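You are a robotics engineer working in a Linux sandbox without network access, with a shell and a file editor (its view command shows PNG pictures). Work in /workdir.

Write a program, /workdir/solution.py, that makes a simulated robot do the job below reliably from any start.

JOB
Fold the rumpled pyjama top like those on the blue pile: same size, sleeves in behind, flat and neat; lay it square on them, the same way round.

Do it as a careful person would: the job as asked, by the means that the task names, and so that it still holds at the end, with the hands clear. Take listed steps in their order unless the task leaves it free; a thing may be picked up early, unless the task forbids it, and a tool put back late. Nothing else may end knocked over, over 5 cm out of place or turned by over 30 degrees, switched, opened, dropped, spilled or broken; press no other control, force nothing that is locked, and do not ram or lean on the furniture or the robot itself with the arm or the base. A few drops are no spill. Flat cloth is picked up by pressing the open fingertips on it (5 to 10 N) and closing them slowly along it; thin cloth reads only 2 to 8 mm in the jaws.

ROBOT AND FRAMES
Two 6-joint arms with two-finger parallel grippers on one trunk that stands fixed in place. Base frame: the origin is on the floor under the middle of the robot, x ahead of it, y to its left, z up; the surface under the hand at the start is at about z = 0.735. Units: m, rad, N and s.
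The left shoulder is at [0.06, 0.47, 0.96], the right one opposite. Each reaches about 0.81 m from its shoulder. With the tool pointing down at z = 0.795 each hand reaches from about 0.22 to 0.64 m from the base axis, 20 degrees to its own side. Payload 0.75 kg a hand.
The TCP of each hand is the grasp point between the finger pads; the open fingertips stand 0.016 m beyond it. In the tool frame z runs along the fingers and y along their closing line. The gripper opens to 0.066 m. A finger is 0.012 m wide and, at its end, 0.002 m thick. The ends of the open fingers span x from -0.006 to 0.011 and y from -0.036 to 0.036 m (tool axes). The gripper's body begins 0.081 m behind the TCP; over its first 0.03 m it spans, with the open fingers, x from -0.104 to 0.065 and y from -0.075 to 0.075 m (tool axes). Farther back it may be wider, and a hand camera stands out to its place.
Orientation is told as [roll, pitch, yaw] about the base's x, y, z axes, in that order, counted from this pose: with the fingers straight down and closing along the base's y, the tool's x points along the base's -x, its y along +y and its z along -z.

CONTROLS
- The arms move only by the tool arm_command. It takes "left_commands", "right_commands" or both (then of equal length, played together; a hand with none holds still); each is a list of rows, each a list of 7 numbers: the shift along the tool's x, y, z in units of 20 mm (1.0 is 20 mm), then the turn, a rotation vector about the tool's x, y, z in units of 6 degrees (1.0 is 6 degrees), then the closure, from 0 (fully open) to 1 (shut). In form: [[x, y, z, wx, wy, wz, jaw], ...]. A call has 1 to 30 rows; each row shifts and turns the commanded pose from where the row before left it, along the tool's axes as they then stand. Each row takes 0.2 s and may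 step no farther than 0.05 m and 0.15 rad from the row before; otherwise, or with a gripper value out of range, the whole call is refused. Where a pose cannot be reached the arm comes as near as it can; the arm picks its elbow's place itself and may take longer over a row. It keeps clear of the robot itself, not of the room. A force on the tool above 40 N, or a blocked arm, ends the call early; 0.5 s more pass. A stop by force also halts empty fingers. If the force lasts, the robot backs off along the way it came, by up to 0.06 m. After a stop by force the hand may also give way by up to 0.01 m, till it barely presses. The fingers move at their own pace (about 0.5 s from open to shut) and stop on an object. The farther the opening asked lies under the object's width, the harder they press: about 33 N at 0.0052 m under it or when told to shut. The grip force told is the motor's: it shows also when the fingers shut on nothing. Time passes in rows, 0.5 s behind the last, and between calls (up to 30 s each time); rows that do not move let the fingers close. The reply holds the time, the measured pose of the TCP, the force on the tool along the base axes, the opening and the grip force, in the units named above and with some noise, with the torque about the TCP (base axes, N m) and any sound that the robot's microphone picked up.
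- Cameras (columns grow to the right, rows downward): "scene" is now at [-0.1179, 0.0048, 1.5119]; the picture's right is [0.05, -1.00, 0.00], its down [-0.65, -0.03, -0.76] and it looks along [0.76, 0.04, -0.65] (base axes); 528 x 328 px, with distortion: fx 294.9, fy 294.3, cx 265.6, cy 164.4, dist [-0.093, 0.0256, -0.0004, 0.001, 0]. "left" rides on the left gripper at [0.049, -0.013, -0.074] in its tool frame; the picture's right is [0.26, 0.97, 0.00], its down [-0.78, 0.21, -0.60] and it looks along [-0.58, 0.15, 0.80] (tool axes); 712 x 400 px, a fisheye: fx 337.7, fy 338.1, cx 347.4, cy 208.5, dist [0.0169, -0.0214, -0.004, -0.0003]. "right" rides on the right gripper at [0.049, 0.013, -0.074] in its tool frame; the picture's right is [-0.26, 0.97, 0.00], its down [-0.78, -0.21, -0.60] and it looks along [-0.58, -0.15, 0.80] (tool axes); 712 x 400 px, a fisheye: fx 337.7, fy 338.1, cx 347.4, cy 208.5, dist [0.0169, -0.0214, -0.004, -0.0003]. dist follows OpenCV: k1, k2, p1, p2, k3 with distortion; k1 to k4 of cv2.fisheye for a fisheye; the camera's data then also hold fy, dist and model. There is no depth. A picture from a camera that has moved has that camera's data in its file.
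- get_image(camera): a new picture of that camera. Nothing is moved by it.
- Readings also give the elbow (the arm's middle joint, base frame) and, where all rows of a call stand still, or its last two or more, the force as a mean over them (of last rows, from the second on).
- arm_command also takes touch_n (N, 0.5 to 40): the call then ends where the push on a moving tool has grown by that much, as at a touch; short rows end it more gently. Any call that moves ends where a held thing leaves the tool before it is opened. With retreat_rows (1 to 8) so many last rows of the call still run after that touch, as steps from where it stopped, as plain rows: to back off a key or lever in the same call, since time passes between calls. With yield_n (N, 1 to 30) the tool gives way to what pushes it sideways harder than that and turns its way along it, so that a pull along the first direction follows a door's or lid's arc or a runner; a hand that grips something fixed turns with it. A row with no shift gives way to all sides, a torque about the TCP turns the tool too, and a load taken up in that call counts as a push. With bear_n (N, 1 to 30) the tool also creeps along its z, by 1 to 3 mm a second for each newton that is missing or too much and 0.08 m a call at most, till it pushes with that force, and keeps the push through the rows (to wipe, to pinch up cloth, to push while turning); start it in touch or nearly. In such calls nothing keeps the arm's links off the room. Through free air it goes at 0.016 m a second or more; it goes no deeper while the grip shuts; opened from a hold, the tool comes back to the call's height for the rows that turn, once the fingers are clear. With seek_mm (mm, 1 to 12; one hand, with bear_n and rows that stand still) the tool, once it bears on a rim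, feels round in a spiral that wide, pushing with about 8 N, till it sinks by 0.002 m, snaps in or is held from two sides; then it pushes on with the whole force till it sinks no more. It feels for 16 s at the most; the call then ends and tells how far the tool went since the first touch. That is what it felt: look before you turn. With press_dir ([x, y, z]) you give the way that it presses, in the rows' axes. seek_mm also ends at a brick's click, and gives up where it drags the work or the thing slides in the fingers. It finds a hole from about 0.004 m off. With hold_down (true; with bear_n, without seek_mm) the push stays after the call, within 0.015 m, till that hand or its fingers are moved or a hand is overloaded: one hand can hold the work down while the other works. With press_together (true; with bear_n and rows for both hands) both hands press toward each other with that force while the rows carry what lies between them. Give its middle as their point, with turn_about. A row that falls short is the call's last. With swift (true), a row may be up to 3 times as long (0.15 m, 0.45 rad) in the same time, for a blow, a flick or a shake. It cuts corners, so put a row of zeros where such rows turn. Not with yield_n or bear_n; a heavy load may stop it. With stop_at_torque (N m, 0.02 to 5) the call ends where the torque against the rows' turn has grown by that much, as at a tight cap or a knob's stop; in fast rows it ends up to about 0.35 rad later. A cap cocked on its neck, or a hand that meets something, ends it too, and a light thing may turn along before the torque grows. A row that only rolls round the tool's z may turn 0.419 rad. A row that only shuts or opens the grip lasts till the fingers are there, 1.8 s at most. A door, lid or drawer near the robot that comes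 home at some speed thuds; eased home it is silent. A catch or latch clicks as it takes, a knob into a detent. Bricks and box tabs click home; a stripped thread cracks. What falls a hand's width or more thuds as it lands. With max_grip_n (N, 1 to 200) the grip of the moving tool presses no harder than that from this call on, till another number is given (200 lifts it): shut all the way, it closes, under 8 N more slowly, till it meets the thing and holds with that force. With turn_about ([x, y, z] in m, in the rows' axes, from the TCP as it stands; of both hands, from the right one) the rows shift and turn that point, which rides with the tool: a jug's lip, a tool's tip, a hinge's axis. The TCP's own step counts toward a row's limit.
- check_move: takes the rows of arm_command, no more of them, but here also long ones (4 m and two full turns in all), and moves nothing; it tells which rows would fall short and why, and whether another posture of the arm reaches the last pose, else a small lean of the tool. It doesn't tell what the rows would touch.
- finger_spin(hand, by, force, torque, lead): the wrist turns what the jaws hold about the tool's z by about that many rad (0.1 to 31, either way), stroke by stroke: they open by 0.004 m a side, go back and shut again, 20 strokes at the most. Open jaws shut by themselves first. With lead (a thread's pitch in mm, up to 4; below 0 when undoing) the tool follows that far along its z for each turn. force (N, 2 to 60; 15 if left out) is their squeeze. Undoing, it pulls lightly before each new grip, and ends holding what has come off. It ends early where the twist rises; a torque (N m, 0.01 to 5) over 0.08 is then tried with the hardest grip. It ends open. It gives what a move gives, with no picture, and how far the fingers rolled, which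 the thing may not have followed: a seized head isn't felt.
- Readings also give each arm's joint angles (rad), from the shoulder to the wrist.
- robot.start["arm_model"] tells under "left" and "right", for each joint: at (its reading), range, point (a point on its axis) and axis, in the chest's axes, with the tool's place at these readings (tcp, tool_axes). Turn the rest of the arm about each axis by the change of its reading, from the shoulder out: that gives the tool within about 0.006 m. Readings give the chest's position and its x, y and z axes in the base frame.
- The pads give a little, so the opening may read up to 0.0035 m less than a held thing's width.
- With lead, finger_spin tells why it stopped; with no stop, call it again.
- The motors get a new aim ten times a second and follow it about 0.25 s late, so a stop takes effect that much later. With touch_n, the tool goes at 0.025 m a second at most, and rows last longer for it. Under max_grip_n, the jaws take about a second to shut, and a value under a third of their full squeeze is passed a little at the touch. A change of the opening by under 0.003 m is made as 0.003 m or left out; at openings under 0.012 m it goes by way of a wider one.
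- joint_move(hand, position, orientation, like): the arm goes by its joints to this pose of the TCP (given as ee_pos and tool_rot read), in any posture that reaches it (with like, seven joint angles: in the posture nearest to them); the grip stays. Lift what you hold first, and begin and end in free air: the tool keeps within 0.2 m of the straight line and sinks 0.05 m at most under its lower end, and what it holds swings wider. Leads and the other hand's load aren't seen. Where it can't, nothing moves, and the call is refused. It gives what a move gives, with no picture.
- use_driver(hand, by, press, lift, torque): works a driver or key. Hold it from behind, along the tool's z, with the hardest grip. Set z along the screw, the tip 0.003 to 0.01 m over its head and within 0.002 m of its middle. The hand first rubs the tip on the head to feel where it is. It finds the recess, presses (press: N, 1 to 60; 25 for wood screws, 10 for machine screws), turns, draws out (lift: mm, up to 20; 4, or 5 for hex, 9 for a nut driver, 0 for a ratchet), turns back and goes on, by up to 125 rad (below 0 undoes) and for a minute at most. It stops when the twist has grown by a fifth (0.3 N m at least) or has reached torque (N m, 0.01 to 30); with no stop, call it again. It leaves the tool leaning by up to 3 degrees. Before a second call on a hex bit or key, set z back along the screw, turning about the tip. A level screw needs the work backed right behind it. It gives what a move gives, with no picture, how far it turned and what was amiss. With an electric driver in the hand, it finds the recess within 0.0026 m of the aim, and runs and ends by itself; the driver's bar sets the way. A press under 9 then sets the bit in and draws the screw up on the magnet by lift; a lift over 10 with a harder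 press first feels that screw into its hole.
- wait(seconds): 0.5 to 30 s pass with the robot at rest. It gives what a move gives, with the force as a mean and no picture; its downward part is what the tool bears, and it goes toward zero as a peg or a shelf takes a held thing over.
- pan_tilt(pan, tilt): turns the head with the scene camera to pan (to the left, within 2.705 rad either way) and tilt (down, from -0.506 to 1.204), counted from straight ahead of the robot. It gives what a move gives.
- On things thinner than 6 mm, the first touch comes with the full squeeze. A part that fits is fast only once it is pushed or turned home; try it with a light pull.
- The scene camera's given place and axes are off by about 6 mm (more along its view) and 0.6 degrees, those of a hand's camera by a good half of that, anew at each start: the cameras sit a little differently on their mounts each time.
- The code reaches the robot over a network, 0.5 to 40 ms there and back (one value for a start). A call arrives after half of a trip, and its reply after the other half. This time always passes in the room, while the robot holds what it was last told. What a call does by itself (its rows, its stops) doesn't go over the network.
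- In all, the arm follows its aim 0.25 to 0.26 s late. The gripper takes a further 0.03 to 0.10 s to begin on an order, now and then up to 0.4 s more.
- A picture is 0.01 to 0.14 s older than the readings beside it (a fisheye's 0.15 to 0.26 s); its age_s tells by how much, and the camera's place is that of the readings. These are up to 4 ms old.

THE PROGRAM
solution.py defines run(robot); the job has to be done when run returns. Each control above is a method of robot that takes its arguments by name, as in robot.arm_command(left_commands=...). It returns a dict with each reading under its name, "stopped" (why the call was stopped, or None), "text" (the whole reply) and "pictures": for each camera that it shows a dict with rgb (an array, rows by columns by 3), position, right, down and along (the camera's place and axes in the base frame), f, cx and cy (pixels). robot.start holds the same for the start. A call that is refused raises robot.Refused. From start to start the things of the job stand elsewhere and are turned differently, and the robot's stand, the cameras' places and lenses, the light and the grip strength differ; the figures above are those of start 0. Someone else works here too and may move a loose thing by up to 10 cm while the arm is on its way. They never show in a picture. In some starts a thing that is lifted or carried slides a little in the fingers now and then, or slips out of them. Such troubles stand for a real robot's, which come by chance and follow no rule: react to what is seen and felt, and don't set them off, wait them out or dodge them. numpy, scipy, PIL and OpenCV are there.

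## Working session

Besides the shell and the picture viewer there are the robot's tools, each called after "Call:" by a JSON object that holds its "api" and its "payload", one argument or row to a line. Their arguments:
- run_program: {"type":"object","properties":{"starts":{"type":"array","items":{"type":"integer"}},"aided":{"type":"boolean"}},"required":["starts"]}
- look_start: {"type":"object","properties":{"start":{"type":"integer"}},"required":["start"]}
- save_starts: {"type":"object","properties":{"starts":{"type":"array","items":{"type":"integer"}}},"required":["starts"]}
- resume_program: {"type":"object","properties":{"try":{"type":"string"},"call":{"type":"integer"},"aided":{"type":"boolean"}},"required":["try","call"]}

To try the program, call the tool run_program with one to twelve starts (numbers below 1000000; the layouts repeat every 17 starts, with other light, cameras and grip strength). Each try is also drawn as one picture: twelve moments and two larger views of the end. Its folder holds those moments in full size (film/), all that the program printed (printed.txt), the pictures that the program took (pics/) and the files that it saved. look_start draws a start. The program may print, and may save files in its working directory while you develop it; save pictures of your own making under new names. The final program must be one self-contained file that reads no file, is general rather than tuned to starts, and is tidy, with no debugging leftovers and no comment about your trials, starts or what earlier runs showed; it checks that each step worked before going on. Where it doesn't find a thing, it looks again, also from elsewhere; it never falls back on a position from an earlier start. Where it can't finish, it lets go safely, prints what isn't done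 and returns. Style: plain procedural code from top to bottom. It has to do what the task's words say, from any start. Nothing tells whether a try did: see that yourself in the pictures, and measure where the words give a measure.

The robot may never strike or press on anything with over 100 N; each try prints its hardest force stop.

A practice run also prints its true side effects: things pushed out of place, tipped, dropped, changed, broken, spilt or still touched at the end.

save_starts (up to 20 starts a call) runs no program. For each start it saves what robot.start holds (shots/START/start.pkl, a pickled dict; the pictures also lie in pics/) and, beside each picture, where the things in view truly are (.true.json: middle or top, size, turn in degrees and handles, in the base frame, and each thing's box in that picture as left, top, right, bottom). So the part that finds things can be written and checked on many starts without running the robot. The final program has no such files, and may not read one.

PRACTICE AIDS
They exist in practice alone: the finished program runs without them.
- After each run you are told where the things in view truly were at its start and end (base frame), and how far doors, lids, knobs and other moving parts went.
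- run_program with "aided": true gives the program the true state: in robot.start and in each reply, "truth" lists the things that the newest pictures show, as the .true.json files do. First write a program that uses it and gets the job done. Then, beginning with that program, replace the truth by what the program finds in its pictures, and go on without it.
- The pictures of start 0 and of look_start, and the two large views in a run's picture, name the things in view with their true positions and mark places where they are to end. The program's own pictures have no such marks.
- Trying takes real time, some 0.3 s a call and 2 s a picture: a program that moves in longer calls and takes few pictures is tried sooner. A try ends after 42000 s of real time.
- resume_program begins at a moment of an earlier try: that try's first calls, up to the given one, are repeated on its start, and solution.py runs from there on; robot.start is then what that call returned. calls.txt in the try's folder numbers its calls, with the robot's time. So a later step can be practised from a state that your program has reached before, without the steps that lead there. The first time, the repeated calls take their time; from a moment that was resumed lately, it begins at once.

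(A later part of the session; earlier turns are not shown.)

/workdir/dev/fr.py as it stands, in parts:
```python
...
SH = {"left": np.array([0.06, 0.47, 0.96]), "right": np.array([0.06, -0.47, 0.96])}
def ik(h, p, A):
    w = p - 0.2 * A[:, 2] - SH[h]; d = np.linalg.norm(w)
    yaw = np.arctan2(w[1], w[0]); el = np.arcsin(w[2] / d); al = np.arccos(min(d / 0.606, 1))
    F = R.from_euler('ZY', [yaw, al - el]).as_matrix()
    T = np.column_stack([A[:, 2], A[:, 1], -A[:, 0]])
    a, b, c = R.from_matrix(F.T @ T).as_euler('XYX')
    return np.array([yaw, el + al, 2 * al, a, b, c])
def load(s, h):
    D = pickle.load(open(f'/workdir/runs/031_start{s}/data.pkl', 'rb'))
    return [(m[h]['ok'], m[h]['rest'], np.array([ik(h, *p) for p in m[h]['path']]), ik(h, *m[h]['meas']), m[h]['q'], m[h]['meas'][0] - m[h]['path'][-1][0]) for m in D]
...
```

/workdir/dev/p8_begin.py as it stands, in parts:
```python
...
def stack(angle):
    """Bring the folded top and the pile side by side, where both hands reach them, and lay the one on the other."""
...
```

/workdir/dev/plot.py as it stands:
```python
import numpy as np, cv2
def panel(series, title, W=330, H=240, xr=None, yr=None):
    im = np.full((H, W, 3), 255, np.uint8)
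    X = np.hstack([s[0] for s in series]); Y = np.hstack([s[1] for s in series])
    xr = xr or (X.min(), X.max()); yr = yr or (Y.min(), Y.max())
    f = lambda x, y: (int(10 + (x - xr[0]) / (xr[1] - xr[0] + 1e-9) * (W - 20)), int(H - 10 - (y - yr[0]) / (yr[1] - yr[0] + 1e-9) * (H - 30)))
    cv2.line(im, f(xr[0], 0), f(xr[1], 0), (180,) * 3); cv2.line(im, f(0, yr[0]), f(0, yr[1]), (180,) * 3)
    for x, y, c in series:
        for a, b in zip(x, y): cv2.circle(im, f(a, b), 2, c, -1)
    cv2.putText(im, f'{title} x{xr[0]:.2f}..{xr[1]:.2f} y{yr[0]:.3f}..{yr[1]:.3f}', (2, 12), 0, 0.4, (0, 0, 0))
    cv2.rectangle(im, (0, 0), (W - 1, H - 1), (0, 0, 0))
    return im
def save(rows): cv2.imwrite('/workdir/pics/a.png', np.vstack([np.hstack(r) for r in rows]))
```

View /workdir/pics/a.png

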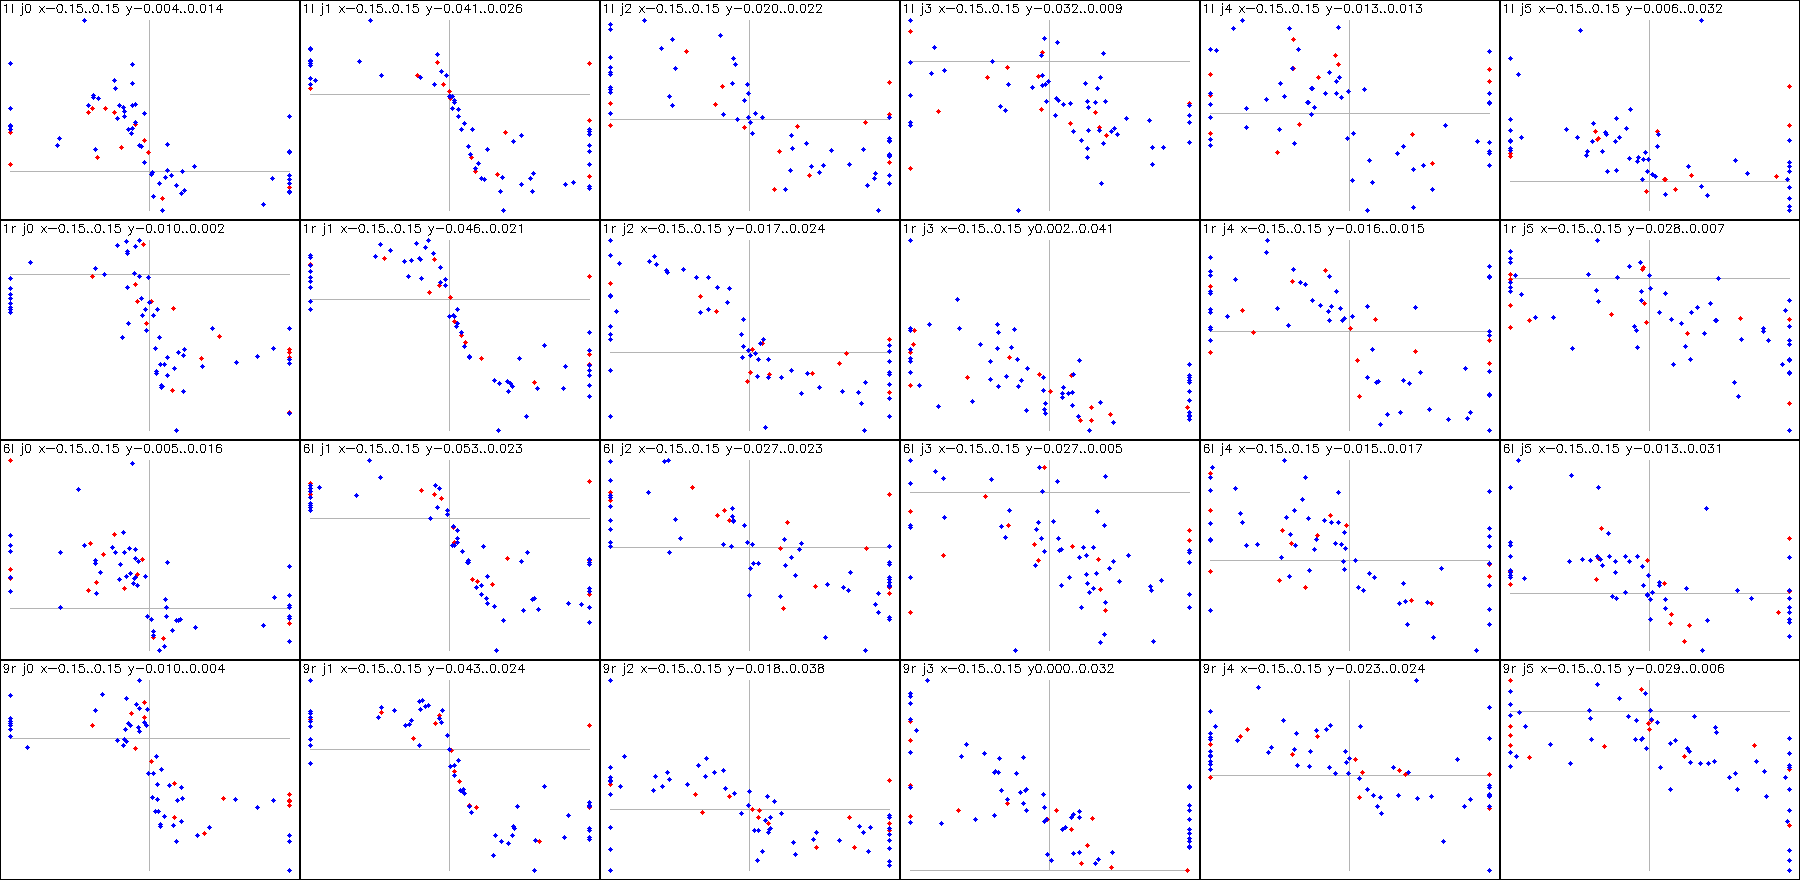

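```bash
cd /workdir/dev; cat > fr2.py <<'EOF'
from fr import *
from scipy.optimize import least_squares
def fk(h, q):
    yaw, up, el, a, b, c = q
    u = np.array([np.cos(yaw), np.sin(yaw), 0]); Z = np.array([0, 0, 1.])
    w = SH[h] + 0.303 * (u * np.cos(up) + Z * np.sin(up)) + 0.303 * (u * np.cos(up - el) + Z * np.sin(up - el))
    T = (R.from_euler('ZY', [yaw, el - up]) * R.from_euler('XYX', [a, b, c])).as_matrix()
    return w + 0.2 * T[:, 0]
def limits(P, q):
    out = 0.303 * (np.cos(q[1]) + np.cos(q[1] - q[2]))
    mid = np.array([0, P[0] + P[1] * (out - 0.45), P[2], 0, P[3], 0])
    half = np.array([P[4], P[5] + P[6] * (out - 0.45), P[7], P[8], P[9], P[10]])
    return mid - half, mid + half
def predict(P, M, h):
    out = []
    for k in range(1, len(M)):
        q = M[k - 1][3].copy()
        off = np.array([P[11], 0, 0, P[12], 0, P[13]]) * (1 if h == 'left' else -1)
        for c in M[k][2]:
            lo, hi = limits(P, c); q = np.clip(q, c + lo + off, c + hi + off)
        out.append(q)
    return np.array(out)
data = {(s, h): load(s, h) for s in (1, 4, 6, 9) for h in ('left', 'right')}
P0 = np.array([-0.01, 0, 0, 0, 0.004, 0.02, 0, 0.01, 0.008, 0.008, 0.008, 0.003, -0.012, 0.008])
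def res(P, keys): return np.hstack([(predict(P, data[k], k[1]) - np.array([m[3] for m in data[k][1:]])).ravel() for k in keys])
P = least_squares(res, P0, args=(list(data),), loss='soft_l1', f_scale=0.005, x_scale=0.005).x
print(P * 1000)
for k, M in data.items():
    Pk = least_squares(res, P, args=([k],), loss='soft_l1', f_scale=0.005, x_scale=0.005).x
    def err(P):
        e = np.array([fk(k[1], q) - fk(k[1], m[3]) for q, m in zip(predict(P, M, k[1]), M[1:])]); return e
    raw = np.array([m[5] for m in M[1:]])
    print(k, 'raw', raw.mean(0) * 1000, np.sqrt((raw ** 2).mean(0)) * 1000, 'model', np.sqrt((err(P) ** 2).mean(0)) * 1000, 'own', np.sqrt((err(Pk) ** 2).mean(0)) * 1000, np.round(Pk * 1000))
EOF
time python3 fr2.py
```

```text
[ -8.037 -77.095   1.037   0.438   2.837  22.159  14.453   8.91    4.153   5.827   4.493   2.125  -9.693   4.105]
(1, 'left') raw [-0.303 -0.09  -4.658] [1.96  1.724 8.342] model [1.147 1.178 1.984] own [0.957 1.17  1.752] [ -7. -71.   0.  -1.   3.  21.  16.   9.   4.   5.   4.   2.  -9.   5.]
(1, 'right') raw [-1.001  0.174 -4.202] [2.104 1.628 8.301] model [1.017 0.85  1.389] own [0.985 0.95  1.339] [ -8. -83.   4.  -1.   3.  23.  16.  10.   5.   7.   4.   3. -13.   6.]
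(4, 'left') raw [-0.567  0.403 -4.867] [2.234 1.869 8.693] model [1.383 1.252 1.66 ] own [1.287 1.213 1.642] [ -7. -81.   1.   1.   3.  21.  13.   9.   4.   6.   5.   2.  -6.   3.]
(4, 'right') raw [-1.295  0.526 -3.577] [2.559 2.03  7.994] model [1.375 1.307 1.395] own [1.182 1.37  1.687] [ -6. -91.   3.   1.   3.  23.   0.  10.   4.   7.   5.   3. -15.   7.]
(6, 'left') raw [-0.543 -0.236 -5.605] [2.099 1.843 9.16 ] model [1.287 1.205 1.777] own [1.252 1.223 1.806] [ -9. -74.  -0.   0.   3.  22.  23.   9.   4.   6.   5.   2.  -9.   3.]
(6, 'right') raw [-0.619  0.755 -3.535] [2.285 1.818 7.7  ] model [1.195 1.077 1.664] own [1.125 0.993 1.477] [ -9. -70.   0.   1.   3.  22.  21.   9.   5.   5.   5.   1.  -8.   3.]
(9, 'left') raw [-0.673 -0.109 -5.942] [1.895 1.288 9.883] model [0.843 0.979 1.628] own [0.872 0.903 1.524] [ -9. -80.   1.  -0.   2.  23.   9.   9.   4.   7.   5.   1.  -5.   0.]
(9, 'right') raw [-0.861  0.578 -3.711] [1.938 1.828 8.247] model [0.909 0.997 1.345] own [0.917 0.929 1.115] [ -9. -64.   0.   2.   3.  21.  21.   7.   5.   6.   4.   2. -12.   6.]
real	0m6.757s
user	0m7.134s
sys	0m0.132s
```

```bash
cd /workdir/dev; cat >> fr2.py <<'EOF'
for keep in ([1], [1, 2], [0, 1, 2], [0, 1, 2, 4]):
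    E = []
    for k, M in data.items():
        for q, m in zip(predict(P, M, k[1]), M[1:]):
            c = m[2][-1].copy(); c[keep] = q[keep]
            E.append(fk(k[1], c) - fk(k[1], m[3]))
    E = np.array(E); print(keep, E.mean(0) * 1000, E.std(0) * 1000, np.abs(E).max(0) * 1000)
EOF
python3 fr2.py | tail -4
```

```text
[1] [ 0.445 -0.222  0.182] [2.208 1.805 3.133] [7.032 5.821 8.618]
[1, 2] [ 0.427 -0.206  0.022] [1.456 1.709 1.599] [4.588 5.059 6.226]
[0, 1, 2] [ 1.006 -0.102  0.022] [1.29  1.807 1.599] [4.498 5.425 6.226]
[0, 1, 2, 4] [ 0.695 -0.082 -0.083] [1.152 1.898 1.585] [3.908 5.365 6.051]
```

```bash
cd /workdir/dev; cat ev.sh; ./ev.sh 030 | cut -c1-220 | head -150
```

```text
#!/bin/bash
# ev.sh RUN [START...] : events only
r=$(printf %03d $1); shift; ds="$@"; [ -z "$ds" ] && ds=$(ls -d /workdir/runs/${r}_start* | sed 's/.*start//')
for s in $ds; do echo "== $s"; grep -E "< (take_lowest|sleeve_hand|spread_heap|pinch|find_packet|turn_over|fold_|lay_on|slide|return_pile)| fit |ready|widths|square|hanging|!!|Trace|Error|bare|drawn" /workdir/runs/${r}_start$s/log.txt | sed -E 's/^ *([0-9]+)\.[0-9] +[0-9]+/\1/; s/< (\w+) .*-> /\1=/; s/ lane.*//; s/ (hem|nec|sho|sid|sle)-?1:1.0//g; s/#[0-9]+ [0-9]+ .*!!/!!/; s/\[ */[/g; s/  */ /g; s/True/T/g; s/False/F/g; s/np.float64//g; s/take_lowest/tl/; s/\{left.*//' | grep -v -E "pinch=T|(turn_over|fold_side|fold_hem_over|slide|lay_on_pile|spread_heap)=T|sleeve_hand" | cut -c1-${W:-130} | tr '\n' '|'; echo; done
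== 10
105 fit 0.89 [0.384 -0.254] -91 [1.019 0.984] {'hem-1': 1.0, 'hem1': 1.0, 'nec-1': 1.0, 'nec1': 0.9, 'sho-1': 1.0, 'sho1': 1.0, 's|105 widths [0.266 0.304 0.25 0.256 0.26 ]|126 fit 0.97 [0.381 -0.25 ] -91 [0.998 0.997] {
```

```bash
cd /workdir/dev; ./ev.sh 30; ./ev.sh 28; cat air2.py; python3 air2.py 030 | head -70
```

```text
== 1
24 tl=0.280|39 tl=0.420|42 hanging 0.3490566037735849 [0.377 0.191] 96.73796764577537|59 tl=0.421|62 hanging 0.4481132075471698 [0.507 0.062] 33.33306140691885|76 spread_heap=F|101 tl=0.243|118 tl=0.422|120 hanging 0.5 [0.493 -0.194] 316.26551692546127|132 fit 0.62 [0.529 -0.221] -61 [1.018 1.003] hem-1:0.0 hem1:0.1 nec-1:0.9 sid-1:0.1 sle-1:0.8|132 ready F up T|156 fit 0.77 [0.379 -0.239] -89 [0.993 0.956] hem1:0.3 sid1:0.8|156 ready F up F|180 fit 0.80 [0.377 -0.254] -93 [1.018 1.013] sid-1:0.9|180 ready T up T|203 fit 0.92 [0.374 -0.269] -90 [1.002 1.017]|203 ready T up F|222 fit 0.96 [0.369 -0.265] -90 [0.981 1.011] hem1:0.9|222 widths [0.18 0.178 0.184 0.182 0.176]|235 drawn [0.005 0.119] {'left': array([0.454, -0.098]), 'right': array([0.322, -0.106])}|245 find_packet={centre:[0.375 -0.093], angle:-1.696, size:[0.215 0.205], fill:0.962}|249 bare 0 1350|258 find_packet={centre:[0.429 -0.13 ], angle:3.157, size:[0.231 0.191], fill:0.959}|261 bare 0 1282|270 find_packet={centre:[0.429 -0.13 ], angle:3.139, size:[0.231 0.192], fill:0.959}|296 square None [0.329 0.092] 0.0|299 bare 0 992|308 return_pile=T|
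== 3
27 tl=0.289|64 tl=None|72 spread_heap=F|108 tl=0.194|136 tl=0.415|139 hanging 0.3018867924528302 [0.48 0.009] 23.064384574442737|153 spread_heap=F|157 return_pile=T|
== 6
25 tl=0.299|53 tl=0.407|55 hanging 0.32075471698113206 [0.459 -0.186] 311.77669724207703|67 fit 0.53 [0.542 -0.2 ] -59 [1.018 0.964] hem-1:0.0 hem1:0.0 sid-1:0.0 sid1:0.8 sle-1:0.7 sle1:0.9|67 ready F up F|91 fit 0.69 [0.374 -0.212] -96 [1.008 0.964] hem-1:0.1 sho-1:0.6 sid-1:0.5|91 ready F up T|113 fit 0.65 [0.387 -0.253] -93 [0.994 0.971] hem-1:0.9 hem1:0.8 sho-1:0.8 sid1:0.4 sle1:0.9|147 tl=0.251|189 tl=None|197 spread_heap=F|201 return_pile=T|
== 7
29 tl=0.218|64 tl=0.412|67 hanging 0.2830188679245283 [0.083 -0.184] 218.04018007342134|105 tl=None|112 spread_heap=F|139 tl=0.145|171 tl=0.431|173 hanging 0.45754716981132076 [0.448 -0.188] 315.50771403082945|184 fit 0.59 [0.51 -0.157] -63 [0.982 0.987] hem-1:0.0 hem1:0.5 nec-1:0.2 sid-1:0.2 sid1:0.9 sle-1:0.8|184 ready F up F|208 fit 0.78 [0.451 -0.249] -85 [1.018 0.987] hem1:0.9 nec-1:0.5 sho-1:0.0 sle1:0.7|208 ready T up T|230 fit 0.56 [0.434 -0.276] -85 [0.988 0.993] hem-1:0.7 hem1:0.5 nec1:0.6 sid1:0.3 sle1:0.4|230 return_pile=T|
== 8
30 tl=0.253|66 tl=0.425|69 hanging 0.37735849056603776 [0.201 -0.036] 184.21647077521158|107 tl=None|114 spread_heap=F|163 tl=None|170 spread_heap=F|175 return_pile=T|
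== 9
24 tl=0.267|55 tl=0.422|57 hanging 0.33962264150943394 [0.448 -0.178] 315.5548513179412|68 fit 0.56 [0.524 -0.183] -58 [1.018 0.948] hem-1:0.0 hem1:0.2 nec-1:0.9 sid-1:0.0 sle-1:0.8|68 ready F up F|91 fit 0.70 [0.373 -0.227] -94 [1.016 0.96 ] hem-1:0.8 hem1:0.9 nec-1:0.8 sho-1:0.2|91 ready T up T|113 fit 0.67 [0.372 -0.245] -91 [0.981 0.946] hem-1:0.9 hem1:0.8 sid1:0.8 sle1:0.6|113 ready T up F|133 fit 0.89 [0.375 -0.245] -92 [0.986 0.946]|133 widths [0.176 0.182 0.186 0.2 0.204]|146 drawn [-0.011 0.1 ] {'left': array([0.457, -0.102]), 'right': array([0.295, -0.105])}|156 find_packet={centre:[0.378 -0.067], angle:-1.765, size:[0.223 0.22 ], fill:0.954}|156 return_pile=T|
== 0
50 tl=None|58 spread_heap=F|100 tl=0.248|115 tl=0.428|118 hanging 0.38095238095238093 [0.455 -0.186] 315.37609215786546|125 !! stopped in row 2 (right hand): the force on the tool passed its limit at 41 N (the readings are from after the stop) (hand |130 fit 0.50 [0.409 -0.233] -67 [1.011 1.048] hem-1:0.0 hem1:0.0 sid-1:0.0 sid1:0.8 sle-1:0.2|130 ready F up F|148 !! right hand out of reach, approached as far as the arm can: row 17 (row 17: the arm would meet the robot's body; short by 0.|155 fit 0.77 [0.358 -0.226] -95 [1.016 0.972] hem-1:0.7 nec-1:0.9 sid-1:0.5|155 ready F up T|172 !! left hand out of reach, approached as far as the arm can: row 17 (row 17: the arm would meet the robot's body; short by 0.0|179 fit 0.95 [0.365 -0.252] -92 [1.015 1.002]|179 ready T up F|197 fit 0.96 [0.401 -0.245] -86 [0.992 1.007] hem1:0.9 nec1:0.9|197 widths [0.192 0.187 0.188 0.185 0.179]|211 drawn [0.006 0.111] {'left': array([0.478, -0.072]), 'right': array([0.345, -0.091])}|220 find_packet={centre:[0.418 -0.067], angle:-1.815, size:[0.222 0.197], fill:0.959}|225 bare 0 1844|233 find_packet={centre:[0.4 -0.142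], angle:3.019, size:[0.235 0.189], fill:0.970}|236 bare 15 1809|245 find_packet={centre:[0.4 -0.142], angle:3.019, size:[0.235 0.19 ], fill:0.970}|252 !! right hand out of reach, approached as far as the arm can: row 5 (row 5: joint 6 at its end (1 is at the shoulder); short b|263 lay_on_pile=F|267 find_packet={centre:[0.425 -0.127], angle:2.443, size:[0.214 0.166], fill:0.823}|271 bare 0 1779|279 return_pile=T|
== 13
24 tl=0.273|41 tl=0.432|43 hanging 0.2619047619047619 [0.428 -0.162] 314.42358412803355|61 tl=0.431|63 hanging 0.38095238095238093 [0.463 -0.143] 322.4487369033523|74 fit 0.40 [0.453 -0.243] -62 [1.014 0.976] hem-1:0.0 hem1:0.1 nec-1:0.7 sho-1:0.8 sid-1:0.0 sid1:0.8 sle-1:0.4 sle1:0.8|74 ready F up F|100 fit 0.74 [0.362 -0.263] -97 [1.009 1.003] sid-1:0.4 sle1:0.8|100 ready F up T|116 !! left hand out of reach, approached as far as the arm can: row 17 (row 17: the arm would meet the robot's body; short by 0.0|121 fit 0.77 [0.364 -0.273] -93 [1.015 1.012] sid-1:0.6 sle1:0.8|121 ready F up F|137 !! left hand out of reach, approached as far as the arm can: row 17 (row 17: the arm would meet the robot's body; short by 0.0|143 fit 0.78 [0.36 -0.276] -89 [1. 1.012] hem-1:0.9 sid1:0.0 sle1:0.9|143 return_pile=T|
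== 2
33 tl=0.217|49 tl=0.402|51 hanging 0.4380952380952381 [0.46 -0.187] 315.3185483851577|62 fit 0.50 [0.453 -0.183] -62 [1.018 1.015] hem-1:0.0 hem1:0.0 sid-1:0.0 sid1:0.8 sle-1:0.3|62 ready F up F|87 fit 0.62 [0.379 -0.2 ] -93 [1.018 0.955] hem-1:0.0 hem1:0.3 sid-1:0.4|87 ready F up T|103 !! left hand out of reach, approached as far as the arm can: row 17 (row 17: the arm would meet the robot's body; short by 0.0|109 fit 0.75 [0.376 -0.229] -91 [1.019 0.99 ] sid1:0.0 sle1:0.9|145 tl=0.314|183 tl=None|191 spread_heap=F|196 return_pile=T|
== 4
24 tl=0.254|41 tl=0.452|44 hanging 0.32857142857142857 [0.422 -0.194] 306.6694013394141|55 fit 0.62 [0.518 -0.209] -64 [1.009 0.964] hem-1:0.0 hem1:0.4 nec-1:0.9 sid-1:0.1 sle-1:0.8|55 ready F up F|79 fit 0.85 [0.427 -0.236] -90 [1.018 0.98 ] sho-1:0.8|79 ready T up T|102 fit 0.93 [0.443 -0.256] -86 [1.007 0.998] sid1:0.9|102 ready T up F|123 fit 0.79 [0.434 -0.243] -88 [0.994 0.987] hem1:0.8 nec-1:0.7 sid1:0.7|123 widths [0.199 0.188 0.186 0.178 0.168]|136 !! left hand out of reach, approached as far as the arm can: row 13 (row 13: the arm would meet the other arm; short by 0.02 m|136 drawn [0.012 0.12 ] {'left': array([0.507, -0.055]), 'right': array([0.383, -0.069])}|140 !! stopped in row 1 (right hand): the force on the tool passed its limit at 40 N (the readings are from after the stop) (hand |141 !! stopped in row 2 (right hand): the arm was blocked (hand on the other arm); the commanded pose is now the measured one|145 find_packet={centre:[0.447 -0.021], angle:-1.411, size:[0.204 0.187], fill:0.978}|150 bare 0 1968|159 find_packet={centre:[0.462 -0.141], angle:3.159, size:[0.215 0.192], fill:0.986}|162 bare 0 1999|171 find_packet={centre:[0.462 -0.141], angle:3.159, size:[0.215 0.192], fill:0.986}|197 square [0.364 0.121] [0.37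 0.105] 0.0|200 bare 7 1595|210 bare 302 1637|212 slide=F|216 bare 292 1662|218 slide=F|222 bare 292 1708|223 slide=F|225 return_pile=F|
== 5
25 tl=0.248|51 tl=0.441|54 hanging 0.30952380952380953 [0.467 -0.177] 315.0139447365044|59 !! right hand out of reach, approached as far as the arm can: row 21 (row 21: the arm would meet the robot's body; short by 0.0|65 fit 0.57 [0.45 -0.319] -63 [1.017 1.015] hem-1:0.0 hem1:0.0 sid-1:0.1 sid1:0.9 sle-1:0.5|65 ready F up F|82 !! left hand out of reach, approached as far as the arm can: row 17 (row 17: the arm would meet the robot's body; short by 0.01|88 fit 0.78 [0.365 -0.294] -96 [1.01 0.984] sid-1:0.5|88 ready F up T|104 !! left hand out of reach, approached as far as the arm can: row 17 (row 17: the arm would meet the robot's body; short by 0.0|110 fit 0.81 [0.378 -0.283] -88 [1.018 1.005] sid1:0.1|148 tl=0.305|163 tl=0.363|177 tl=0.389|180 hanging 0.24761904761904763 [0.433 0.157] 87.75346501124238|219 tl=None|227 spread_heap=F|231 return_pile=T|
== 7
24 tl=0.225|65 tl=None|72 spread_heap=F|98 tl=0.315|118 tl=0.462|121 hanging 0.3476190476190476 [0.442 0.091] 38.92526133739123|134 spread_heap=F|139 return_pile=T|
# air2.py RUN : every air grasp: true lowest corner, estimates, TCP at closing
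exec(open('/workdir/dev/tst.py').read())
F=lambda s: np.array([float(x) for x in re.findall(r'-?\d+\.?\d*',s)])
mm=lambda v: 'None' if v is None else '('+' '.join(f'{x*1000:.0f}' for x in v)+')'
for run in sorted(glob.glob(f'/workdir/runs/{int(sys.argv[1]):03d}_start*')):
    if len(sys.argv)>2 and run.split('start')[-1] not in sys.argv[2:]: continue
    print('==',run.split('/')[-1]); est=None; T=None; pics=[]; n=0
    for l in open(run+'/log.txt'):
        m=re.search(r"pic \['(\d+)_(\w+)'\](.*)",l)
        if m:
            v=F(m.group(3).split('pile')[0])
            if len(v)>=15: T=v[:15].reshape(5,3)
            if m.group(2)!='scene': pics.append(m.group(1))
        if '< lowest_from_hand' in l: n+=1
        m=re.search(r'< find_lowest \((\w+)\) -> (.*)',l)
        if m:
            hand={'l':'r','r':'l'}[m.group(1)[0]]; k=T[:,2].argmin(); low=T[k]
            est=None if 'None' in m.group(2) else F(m.group(2)); views=n; n=0
            if est is None: print(l.split()[0],hand,'none',views,pics[-3:])
        m=re.search(r'#\d+ 1  ([lr])\[([^\]]*)\] e.* w(-?[\d.]+)',l)
        if m and est is not None and m.group(1)==hand and float(m.group(3))<30:
            print(l.split()[0],hand,','.join(pics[-views:]),'true',k,mm(low),'est',mm(est-low),'tcp',mm(F(m.group(2))-low),'w',m.group(3)); est=None
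== 030_start1
24.8 r 014,016,018 true 3 (425 -3 1114) est (1 1 -3) tcp (0 -1 14) w 1.4
39.7 l 030,032,034,036 true 1 (365 -123 1045) est (91 84 21) tcp (90 88 46) w 1.7
59.3 r 050,052,054,057 true 0 (356 56 1060) est (17 13 4) tcp (17 11 22) w 2.5
101.9 r 086,088,090 true 2 (462 -24 1160) est (6 9 -13) tcp (5 5 12) w 2.0
118.2 l 101,103,105,107 true 0 (338 -105 1066) est (15 6 -4) tcp (14 8 15) w 2.5
== 030_start3
27.1 r 014,016,018,021 true 3 (467 45 1120) est (-7 -2 -17) tcp (-9 -3 -1) w 2.9
40.8 l 032,034,036 true 1 (385 -66 1037) est (-59 49 1) tcp (-61 51 28) w 0.0
51.4 l 046,048,050 true 1 (383 -72 1037) est (-56 41 2) tcp (-65 53 45) w 0.0
62.1 l 060,062,064 true 1 (383 -72 1037) est (-55 39 1) tcp (-53 35 38) w 0.0
98.2 r 088,090,092 true 2 (473 37 1205) est (-34 -34 -26) tcp (-38 -40 2) w 0.0
108.0 r 100,102,104 true 2 (466 40 1201) est (-22 -26 -23) tcp (-33 -40 17) w 1.1
124.5 l 115,117,119,121,124 true 3 (397 -175 1066) est (31 -50 -19) tcp (17 -25 -11) w 0.0
136.4 l 133,135,137 true 3 (377 -115 1054) est (-32 2 3) tcp (-38 17 36) w 2.2
== 030_start6
25.1 r 014,016,018 true 3 (425 3 1097) est (-6 -7 -3) tcp (-7 -9 15) w 2.2
40.8 l 030,032,034,037 true 1 (373 -151 1043) est (-7 8 21) tcp (-8 9 38) w 0.0
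53.2 l 046,048,050,053 true 1 (376 -151 1043) est (-8 7 21) tcp (-15 20 54) w 1.3
147.4 r 115,117,119 true 3 (391 8 1137) est (32 -12 -6) tcp (29 -13 12) w 3.1
162.3 l 130,132,134 true 0 (400 -139 1201) est (94 -36 0) tcp (63 14 4) w 0.0
175.0 l 143,145,147 true 0 (395 -145 1205) est (100 -46 -2) tcp (60 16 7) w 0.0
187.4 l 156,158,160 true 1 (502 -65 1206) est (-13 -131 -2) tcp (-52 -71 7) w 0.0
== 030_start7
29.1 r 014,016,018 true 3 (428 14 1147) est (-8 30 4) tcp (-10 26 34) w 1.6
47.5 l 029,031,033 true 1 (446 -115 1092) est (10 35 -29) tcp (10 36 -11) w 0.4
64.5 l 043,045,047,050 true 1 (446 -115 1092) est (23 20 -25) tcp (17 32 4) w 2.0
81.7 r 064,066,068 true 3 (358 48 1026) est (-40 -31 9) tcp (-43 -34 38) w 0.0
92.1 r 078,080,082 true 3 (354 46 1026) est (-33 -25 9) tcp (-42 -38 52) w 0.0
103.0 r 092,094,096 true 3 (354 46 1026) est (-32 -21 8) tcp (-30 -17 42) w 0.0
139.8 r 120,122,124 true 3 (411 37 1203) est (-3 35 13) tcp (-5 30 42) w 3.2
155.2 l 134,136,138,140 true 1 (408 -151 1055) est (112 -90 -58) tcp (69 -20 -49) w 0.0
171.1 l 149,151,153 true 1 (414 -138 1054) est (28 13 -24) tcp (20 25 9) w 2.5
== 030_start8
30.0 r 014,016,018 true 3 (404 -1 1124) est (2 8 3) tcp (3 8 23) w 2.0
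44.3 l 030,032,034 true 1 (370 -130 1055) est (148 -65 2) tcp (121 -24 7) w 0.0
55.3 l 044,046,048 true 1 (370 -108 1043) est (73 42 13) tcp (64 53 49) w 0.0
66.8 l 058,060,062 true 1 (371 -110 1043) est (79 35 13) tcp (83 30 40) w 2.3
83.5 r 076,078,080 true 0 (387 90 1056) est (-31 -36 0) tcp (-34 -39 31) w 0.0
94.1 r 089,091,093 true 0 (387 89 1055) est (-41 -50 1) tcp (-52 -61 41) w 0.0
105.0 r 103,105,107 true 0 (387 89 1055) est (-42 -50 1) tcp (-38 -45 32) w 0.0
140.8 r 131,133,135 true 0 (415 74 1150) est (-42 -54 -8) tcp (-46 -55 10) w 0.0
151.1 r 144,146,148 true 0 (415 75 1150) est (-34 -43 -7) tcp (-43 -57 29) w 0.0
161.9 r 157,159,161 true 0 (415 75 1150) est (-32 -41 -5) tcp (-28 -35 23) w 0.0
== 030_start9
24.1 r 014,016,018 true 3 (426 -3 1119) est (-10 -3 -6) tcp (-10 -5 14) w 2.2
42.6 l 030,032,034 true 1 (421 -160 1059) est (43 -66 -12) tcp (21 -27 -5) w 0.0
55.1 l 044,046,048 true 1 (411 -151 1054) est (3 2 0) tcp (-7 13 30) w 2.2
```

```bash
cd /workdir/dev; cat hv.py; cat tst.py; python3 hv.py 30 8:30,32,34,76,78,80
```

```text
# hv.py RUN START:n,n,n ... : hand pictures turned upright with truth corners
exec(open('/workdir/dev/tst.py').read())
ims=[]; r=int(sys.argv[1]); sc=float(os.environ.get('SC',0.6))
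for arg in sys.argv[2:]:
    s,ns=arg.split(':'); run=f'/workdir/runs/{r:03d}_start{s}'; P=dict(pics_of(run))
    for n in ns.split(','):
        f=glob.glob(f'{run}/pics/{int(n):03d}_*.png')[0]; name=os.path.basename(f)[:-4]; pic=load(f)
        im=marked(pic,P.get(name),min(2.5,190/np.percentile(pic['rgb'],85)))
        if pic['camera']!='scene':
            hz=[project(pic,pic['position']+at(direction(a),0)) for a in np.arange(0,6.28,0.05) if at(direction(a),0)@pic['along']>0.3]
            for q in hz: cv2.circle(im,tuple(int(v) for v in q),1,(255,255,255),-1)
            im=cv2.resize(np.ascontiguousarray(im[::-1,::-1][:,90:640]),None,fx=sc,fy=sc,interpolation=cv2.INTER_AREA)
        else: im=np.ascontiguousarray(im[:240,100:430])
        cv2.putText(im,f'{s} {name}',(3,14),0,0.5,(255,255,0)); ims.append(im)
sheet(ims,int(os.environ.get('COLS',4)))
import sys, json, glob, pickle, numpy as np, cv2
from PIL import Image
np.set_printoptions(precision=3, suppress=True, linewidth=200)
for _f in sorted(glob.glob('/workdir/dev/p[0-9]_*.py')): exec(compile(open(_f).read(), _f, 'exec'))
def load(f):
    pic = {k: (np.array(v) if isinstance(v, list) else v) for k, v in json.load(open(f[:-4] + '.json')).items()}
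    pic['rgb'] = np.array(Image.open(f).convert('RGB'))
    pic['camera'] = f[:-4].split('_')[-1]; pic['given'] = dict(pic)
    return pic
def setup(start):
    st = pickle.load(open(f'/workdir/shots/{start}/start.pkl', 'rb'))
    state.update(cast={}, mount=np.zeros(6), sightings=[])
    P = {}
    for c, p in st['pictures'].items():
        P[c] = dict(p, camera=c); learn_table_colour(P[c])
    return P
def sheet(ims, cols, name='a'):
    h, w = max(i.shape[0] for i in ims), max(i.shape[1] for i in ims)
    W = np.zeros((h * ((len(ims) + cols - 1) // cols), w * cols, 3), np.uint8)
    for k, i in enumerate(ims): W[h * (k // cols):h * (k // cols) + i.shape[0], w * (k % cols):w * (k % cols) + i.shape[1]] = i
    Image.fromarray(W).save(f'/workdir/pics/{name}.png'); print(W.shape)
def outline(img, m, col=(255, 0, 0)):
    img = np.ascontiguousarray(img).astype(np.uint8)
    cv2.drawContours(img, cv2.findContours(m.astype(np.uint8), cv2.RETR_LIST, cv2.CHAIN_APPROX_NONE)[0], -1, col, 1)
    return img
import re, os
def pics_of(run):
    """[(name, truth 5x3 or None)] from a run's log"""
    out = []
    for l in open(run + '/log.txt'):
        m = re.search(r"pic \['(\w+)'\](.*)", l)
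        if m:
            nums = [float(x) for x in re.findall(r'-?\d+\.?\d*', m.group(2))]
            out.append((m.group(1), np.array(nums[:15]).reshape(5, 3) if len(nums) >= 15 else None))
    return out
def setup_run(run):
    state.update(cast={}, mount=np.zeros(6), sightings=[])
    for c in ('scene', 'left', 'right'): learn_table_colour(load(f'{run}/pics/000_{c}.png'))
COL = [(255,0,0),(255,128,0),(0,255,0),(255,255,0),(255,0,255)]
def marked(pic, T, gain=1.0):
    im = np.clip(pic['rgb'] * gain, 0, 255).astype(np.uint8).copy()
    if T is not None:
        for k, q in enumerate(project(pic, T)): cv2.circle(im, tuple(int(v) for v in q), 2 if pic['camera'] == 'scene' else 5, COL[k], -1)
    return im
def top_view(pic, T=None, z=0.74, x=(0.2, 0.8), y=(-0.4, 0.3), cell=0.00125):
    g = np.stack(np.meshgrid(np.arange(x[1], x[0], -cell), np.arange(y[1], y[0], -cell), [z], indexing='ij'), -1)[:, :, 0]
    im = sample(pic, pic['rgb'], g); im = np.clip(im * min(2.2, 200 / np.percentile(im, 85)), 0, 255).astype(np.uint8)
    if T is not None:
        for k, q in enumerate(T): cv2.circle(im, (int((y[1] - q[1]) / cell), int((x[1] - q[0]) / cell)), 3, COL[k], -1)
    return im
def map_image(pic, z=0.738, points=None):
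    im = sample(pic, pic['rgb'], map_points(z) if points is None else points)
    return np.clip(im * min(2.5, 200 / np.percentile(im, 88)), 0, 255).astype(np.uint8)
def cellxy(p): return np.round((np.asarray(p)[..., ::-1] - MAP_XY[0, 0, ::-1]) / CELL).astype(np.int32)
def draw_fit(im, fit, folded=(), col=(255, 0, 0)):
    cv2.polylines(im, [cellxy(on_top(fit, [(s * a, b) for s in (1, -1) for (a, b), _ in half_shape(s, folded)[::s]]))], True, col, 1)
def upright(im, text=''):
    im = np.ascontiguousarray(im[::-1, ::-1][50:, 130:520])
    for k, t in enumerate(text.split('\n')): cv2.putText(im, t, (3, 13 + 14 * k), 0, 0.42, (0, 0, 0))
    return im
def shows(fit): return f"{fit['score']:.2f} s{fit['scale'].round(2)}\n" + '\n'.join(' '.join(f"{n[:3]}{fit['shows'].get((n, s), 0):.1f}" for n in ('neck', 'shoulder', 'sleeve', 'side', 'hem')) for s in (1, -1))

def view_of(run, name, z=0.738):
    state.update(pickle.load(open(run + '/state.pkl', 'rb')))
    pic = remounted(load(f'{run}/pics/{name}.png'), state['mount'])
    mask, blue = cloth_map(pic, z); hidden = pile_shadow(pic, state['pile'], z, 0.012)
    mask = largest(ndimage.binary_opening(mask & ~hidden, np.ones((3, 3))))
    return dict(pic=pic, mask=mask, print=print_map(mask, blue), hidden=hidden, z=z)
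(480, 1320, 3)
```

View /workdir/pics/a.png

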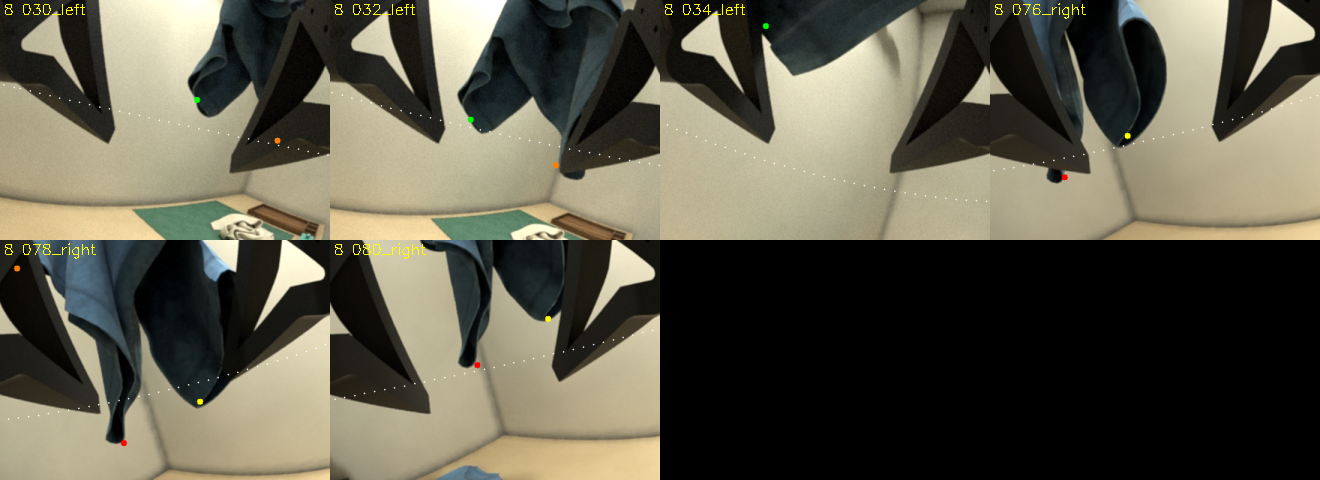

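```bash
cd /workdir/dev; cat > fr3.py <<'EOF'
from fr import *
from scipy.optimize import least_squares
import pickle
DOWN=np.diag([-1.,1,-1])
def ikv(h, p, A):
    w = p - 0.2 * A[:, :, 2] - SH[h]; d = np.linalg.norm(w, axis=1)
    yaw = np.arctan2(w[:, 1], w[:, 0]); el = np.arcsin(w[:, 2] / d); al = np.arccos(np.minimum(d / 0.606, 1))
    F = R.from_euler('ZY', np.column_stack([yaw, al - el])).as_matrix()
    T = np.stack([A[:, :, 2], A[:, :, 1], -A[:, :, 0]], -1)
    return np.column_stack([yaw, el + al, 2 * al, R.from_matrix(F.transpose(0, 2, 1) @ T).as_euler('XYX')])
def limits(P, q):
    out = 0.303 * (np.cos(q[:, 1]) + np.cos(q[:, 1] - q[:, 2])); one = np.ones(len(q))
    mid = np.column_stack([0 * one, P[0] + P[1] * out, P[2] * one, 0 * one, P[3] * one, 0 * one])
    half = np.column_stack([P[4] * one, P[5] + P[6] * out, P[7] * one, P[8] * one, P[9] * one, P[10] * one])
    return mid - half, mid + half
data = {}
for s in (1, 4, 6, 9):
    D = pickle.load(open(f'/workdir/runs/031_start{s}/data.pkl', 'rb')); st = pickle.load(open(f'/workdir/shots/{s}/start.pkl', 'rb'))
    for h in ('left', 'right'):
        data[s, h] = dict(p=np.array([p[0] for m in D for p in m[h]['path']]), A=np.array([p[1] for m in D for p in m[h]['path']]), n=np.cumsum([0] + [len(m[h]['path']) for m in D]),
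                          q=np.array([ik(h, *m[h]['meas']) for m in D]), p0=np.array(st[h + '_ee_pos']), rot=st[h + '_tool_rot'])
def res1(P, off, k):
    d = data[k]; T = R.from_rotvec(off[3:]).as_matrix()
    c = ikv(k[1], d['p0'] + off[:3] + (d['p'] - d['p0']) @ T.T, T @ d['A']); lo, hi = limits(P, c); out = []
    for i in range(1, len(d['q'])):
        q = d['q'][i - 1]
        for j in range(d['n'][i], d['n'][i + 1]): q = np.clip(q, c[j] + lo[j], c[j] + hi[j])
        out.append(q - d['q'][i])
    return (np.array(out) * [2, 1.5, 1, .5, .7, .5]).ravel()
def res(X): return np.hstack([res1(X[:11], X[11 + 6 * i:17 + 6 * i], k) for i, k in enumerate(data)])
X = least_squares(res, np.r_[0, -0.03, 0, 0, 0.003, 0.015, 0.015, 0.009, 0.004, 0.006, 0.004, np.zeros(48)], loss='soft_l1', f_scale=0.005, x_scale=0.005, max_nfev=15).x
print(X[:11] * 1000, res(X).std())
for i, k in enumerate(data): print(k, X[11 + 6 * i:17 + 6 * i] * 1000, data[k]['rot'], data[k]['p0'])
EOF
time python3 fr3.py
```

```text
[  6.713 -58.44    7.147  -0.564   2.942  12.324  21.53    9.693   4.311   5.626   4.399] 0.004271094381345107
(1, 'left') [  0.906  -0.469   7.888 -15.007 -14.673  -2.233] [0.013, 0.011, 0.001] [0.384 0.166 0.961]
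(1, 'right') [  0.592   0.142   7.524  17.448 -10.271  -0.833] [-0.009, 0.009, 0.002] [ 0.329 -0.13   0.997]
(4, 'left') [  0.321   0.405   7.267 -11.822 -13.4    -1.983] [0.009, 0.01, 0.0] [0.376 0.184 1.007]
(4, 'right') [  0.843   1.147  10.454  19.852 -11.054  -0.294] [-0.012, 0.007, 0.0] [ 0.349 -0.059  0.96 ]
(6, 'left') [  0.502  -0.266   7.169 -14.195 -11.476  -1.482] [0.01, 0.009, -0.002] [0.33  0.128 0.985]
(6, 'right') [  0.519   0.617   7.199  14.013 -11.169  -0.552] [-0.011, 0.011, 0.002] [ 0.375 -0.184  0.996]
(9, 'left') [ -0.054   0.172   5.549 -10.893 -13.526  -0.452] [0.007, 0.007, -0.002] [0.358 0.217 1.059]
(9, 'right') [-0.015 -0.053  7.53  14.448 -8.251  1.13 ] [-0.008, 0.007, -0.002] [ 0.334 -0.119  1.01 ]
real	0m11.768s
user	0m12.453s
sys	0m0.089s
```

```bash
cd /workdir/dev; cat fits.py; python3 fits.py 30 6:60:120 7:180:235 9:60:135 1:130:205
```

```text
# fits.py RUN START:t0:t1 ... : surveys with the fit drawn (folded from env FOLD or guessed from the log)
exec(open('/workdir/dev/tst.py').read())
def note(*a): pass
ims=[]; r=int(sys.argv[1])
for arg in sys.argv[2:]:
    s,*rng=arg.split(':'); a,b=(float(rng[0]),float(rng[1])) if rng else (0,1e9)
    run=f'/workdir/runs/{r:03d}_start{s}'; L=open(run+'/log.txt').read().split('\n'); name=None; n=0
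    for i,l in enumerate(L[:-1]):
        m=re.search(r"^ *([\d.]+).*pic \['(\w+_scene)'\](.*)",l)
        if m: name=m.group(2); t=float(m.group(1)); nums=[float(x) for x in re.findall(r'-?\d+\.?\d*',m.group(3).split('pile')[0])]
        m=re.search(r"^ *[\d.]+ +\d+ pile .*array\(\[(.*)\]\).*float64\((.*)\)",l)
        if m: pile=dict(centre=np.array([float(x) for x in m.group(1).split(',')]),angle=float(m.group(2)))
        if '< spread_heap' in l: n=0
        if '< turn_over' in l and 'True' in l[-8:]: n=1
        if not re.search(r'^ *[\d.]+ +\d+ fit ',l) or not a<=t<=b: continue
        folded=(-1,1) if 'widths' in L[i+1] else (-1,) if n else ()
        state.update(pickle.load(open(run+'/state.pkl','rb'))); state.update(pile=pile,stacked=False)
        pic=remounted(load(f'{run}/pics/{name}.png'),state['mount']); z=0.738
        mask,blue=cloth_map(pic,z); mask=largest(ndimage.binary_opening(mask&~pile_shadow(pic,pile,z,0.012),np.ones((3,3))))
        fit=fit_top(mask,folded,-np.pi/2+0.3*(not n))
        im=map_image(pic); P,_,_=outline_samples(folded)
        for q in cellxy(on_top(fit,fit.get('points',P))): im[q[1],q[0]]=(255,0,0)
        if len(nums)>=15:
            for k,q in enumerate(np.array(nums[:15]).reshape(5,3)): cv2.circle(im,tuple(int(v) for v in cellxy(q[:2])),2,COL[k],-1)
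        im=np.ascontiguousarray(im[::-1,::-1][70:355,200:520])
        for k,x in enumerate((f'{s} t{t:.0f} '+shows(fit)).split('\n')): cv2.putText(im,x,(3,11+12*k),0,0.38,(0,0,0))
        ims.append(im)
sheet(ims,int(os.environ.get('COLS',5)))
(855, 1600, 3)
```

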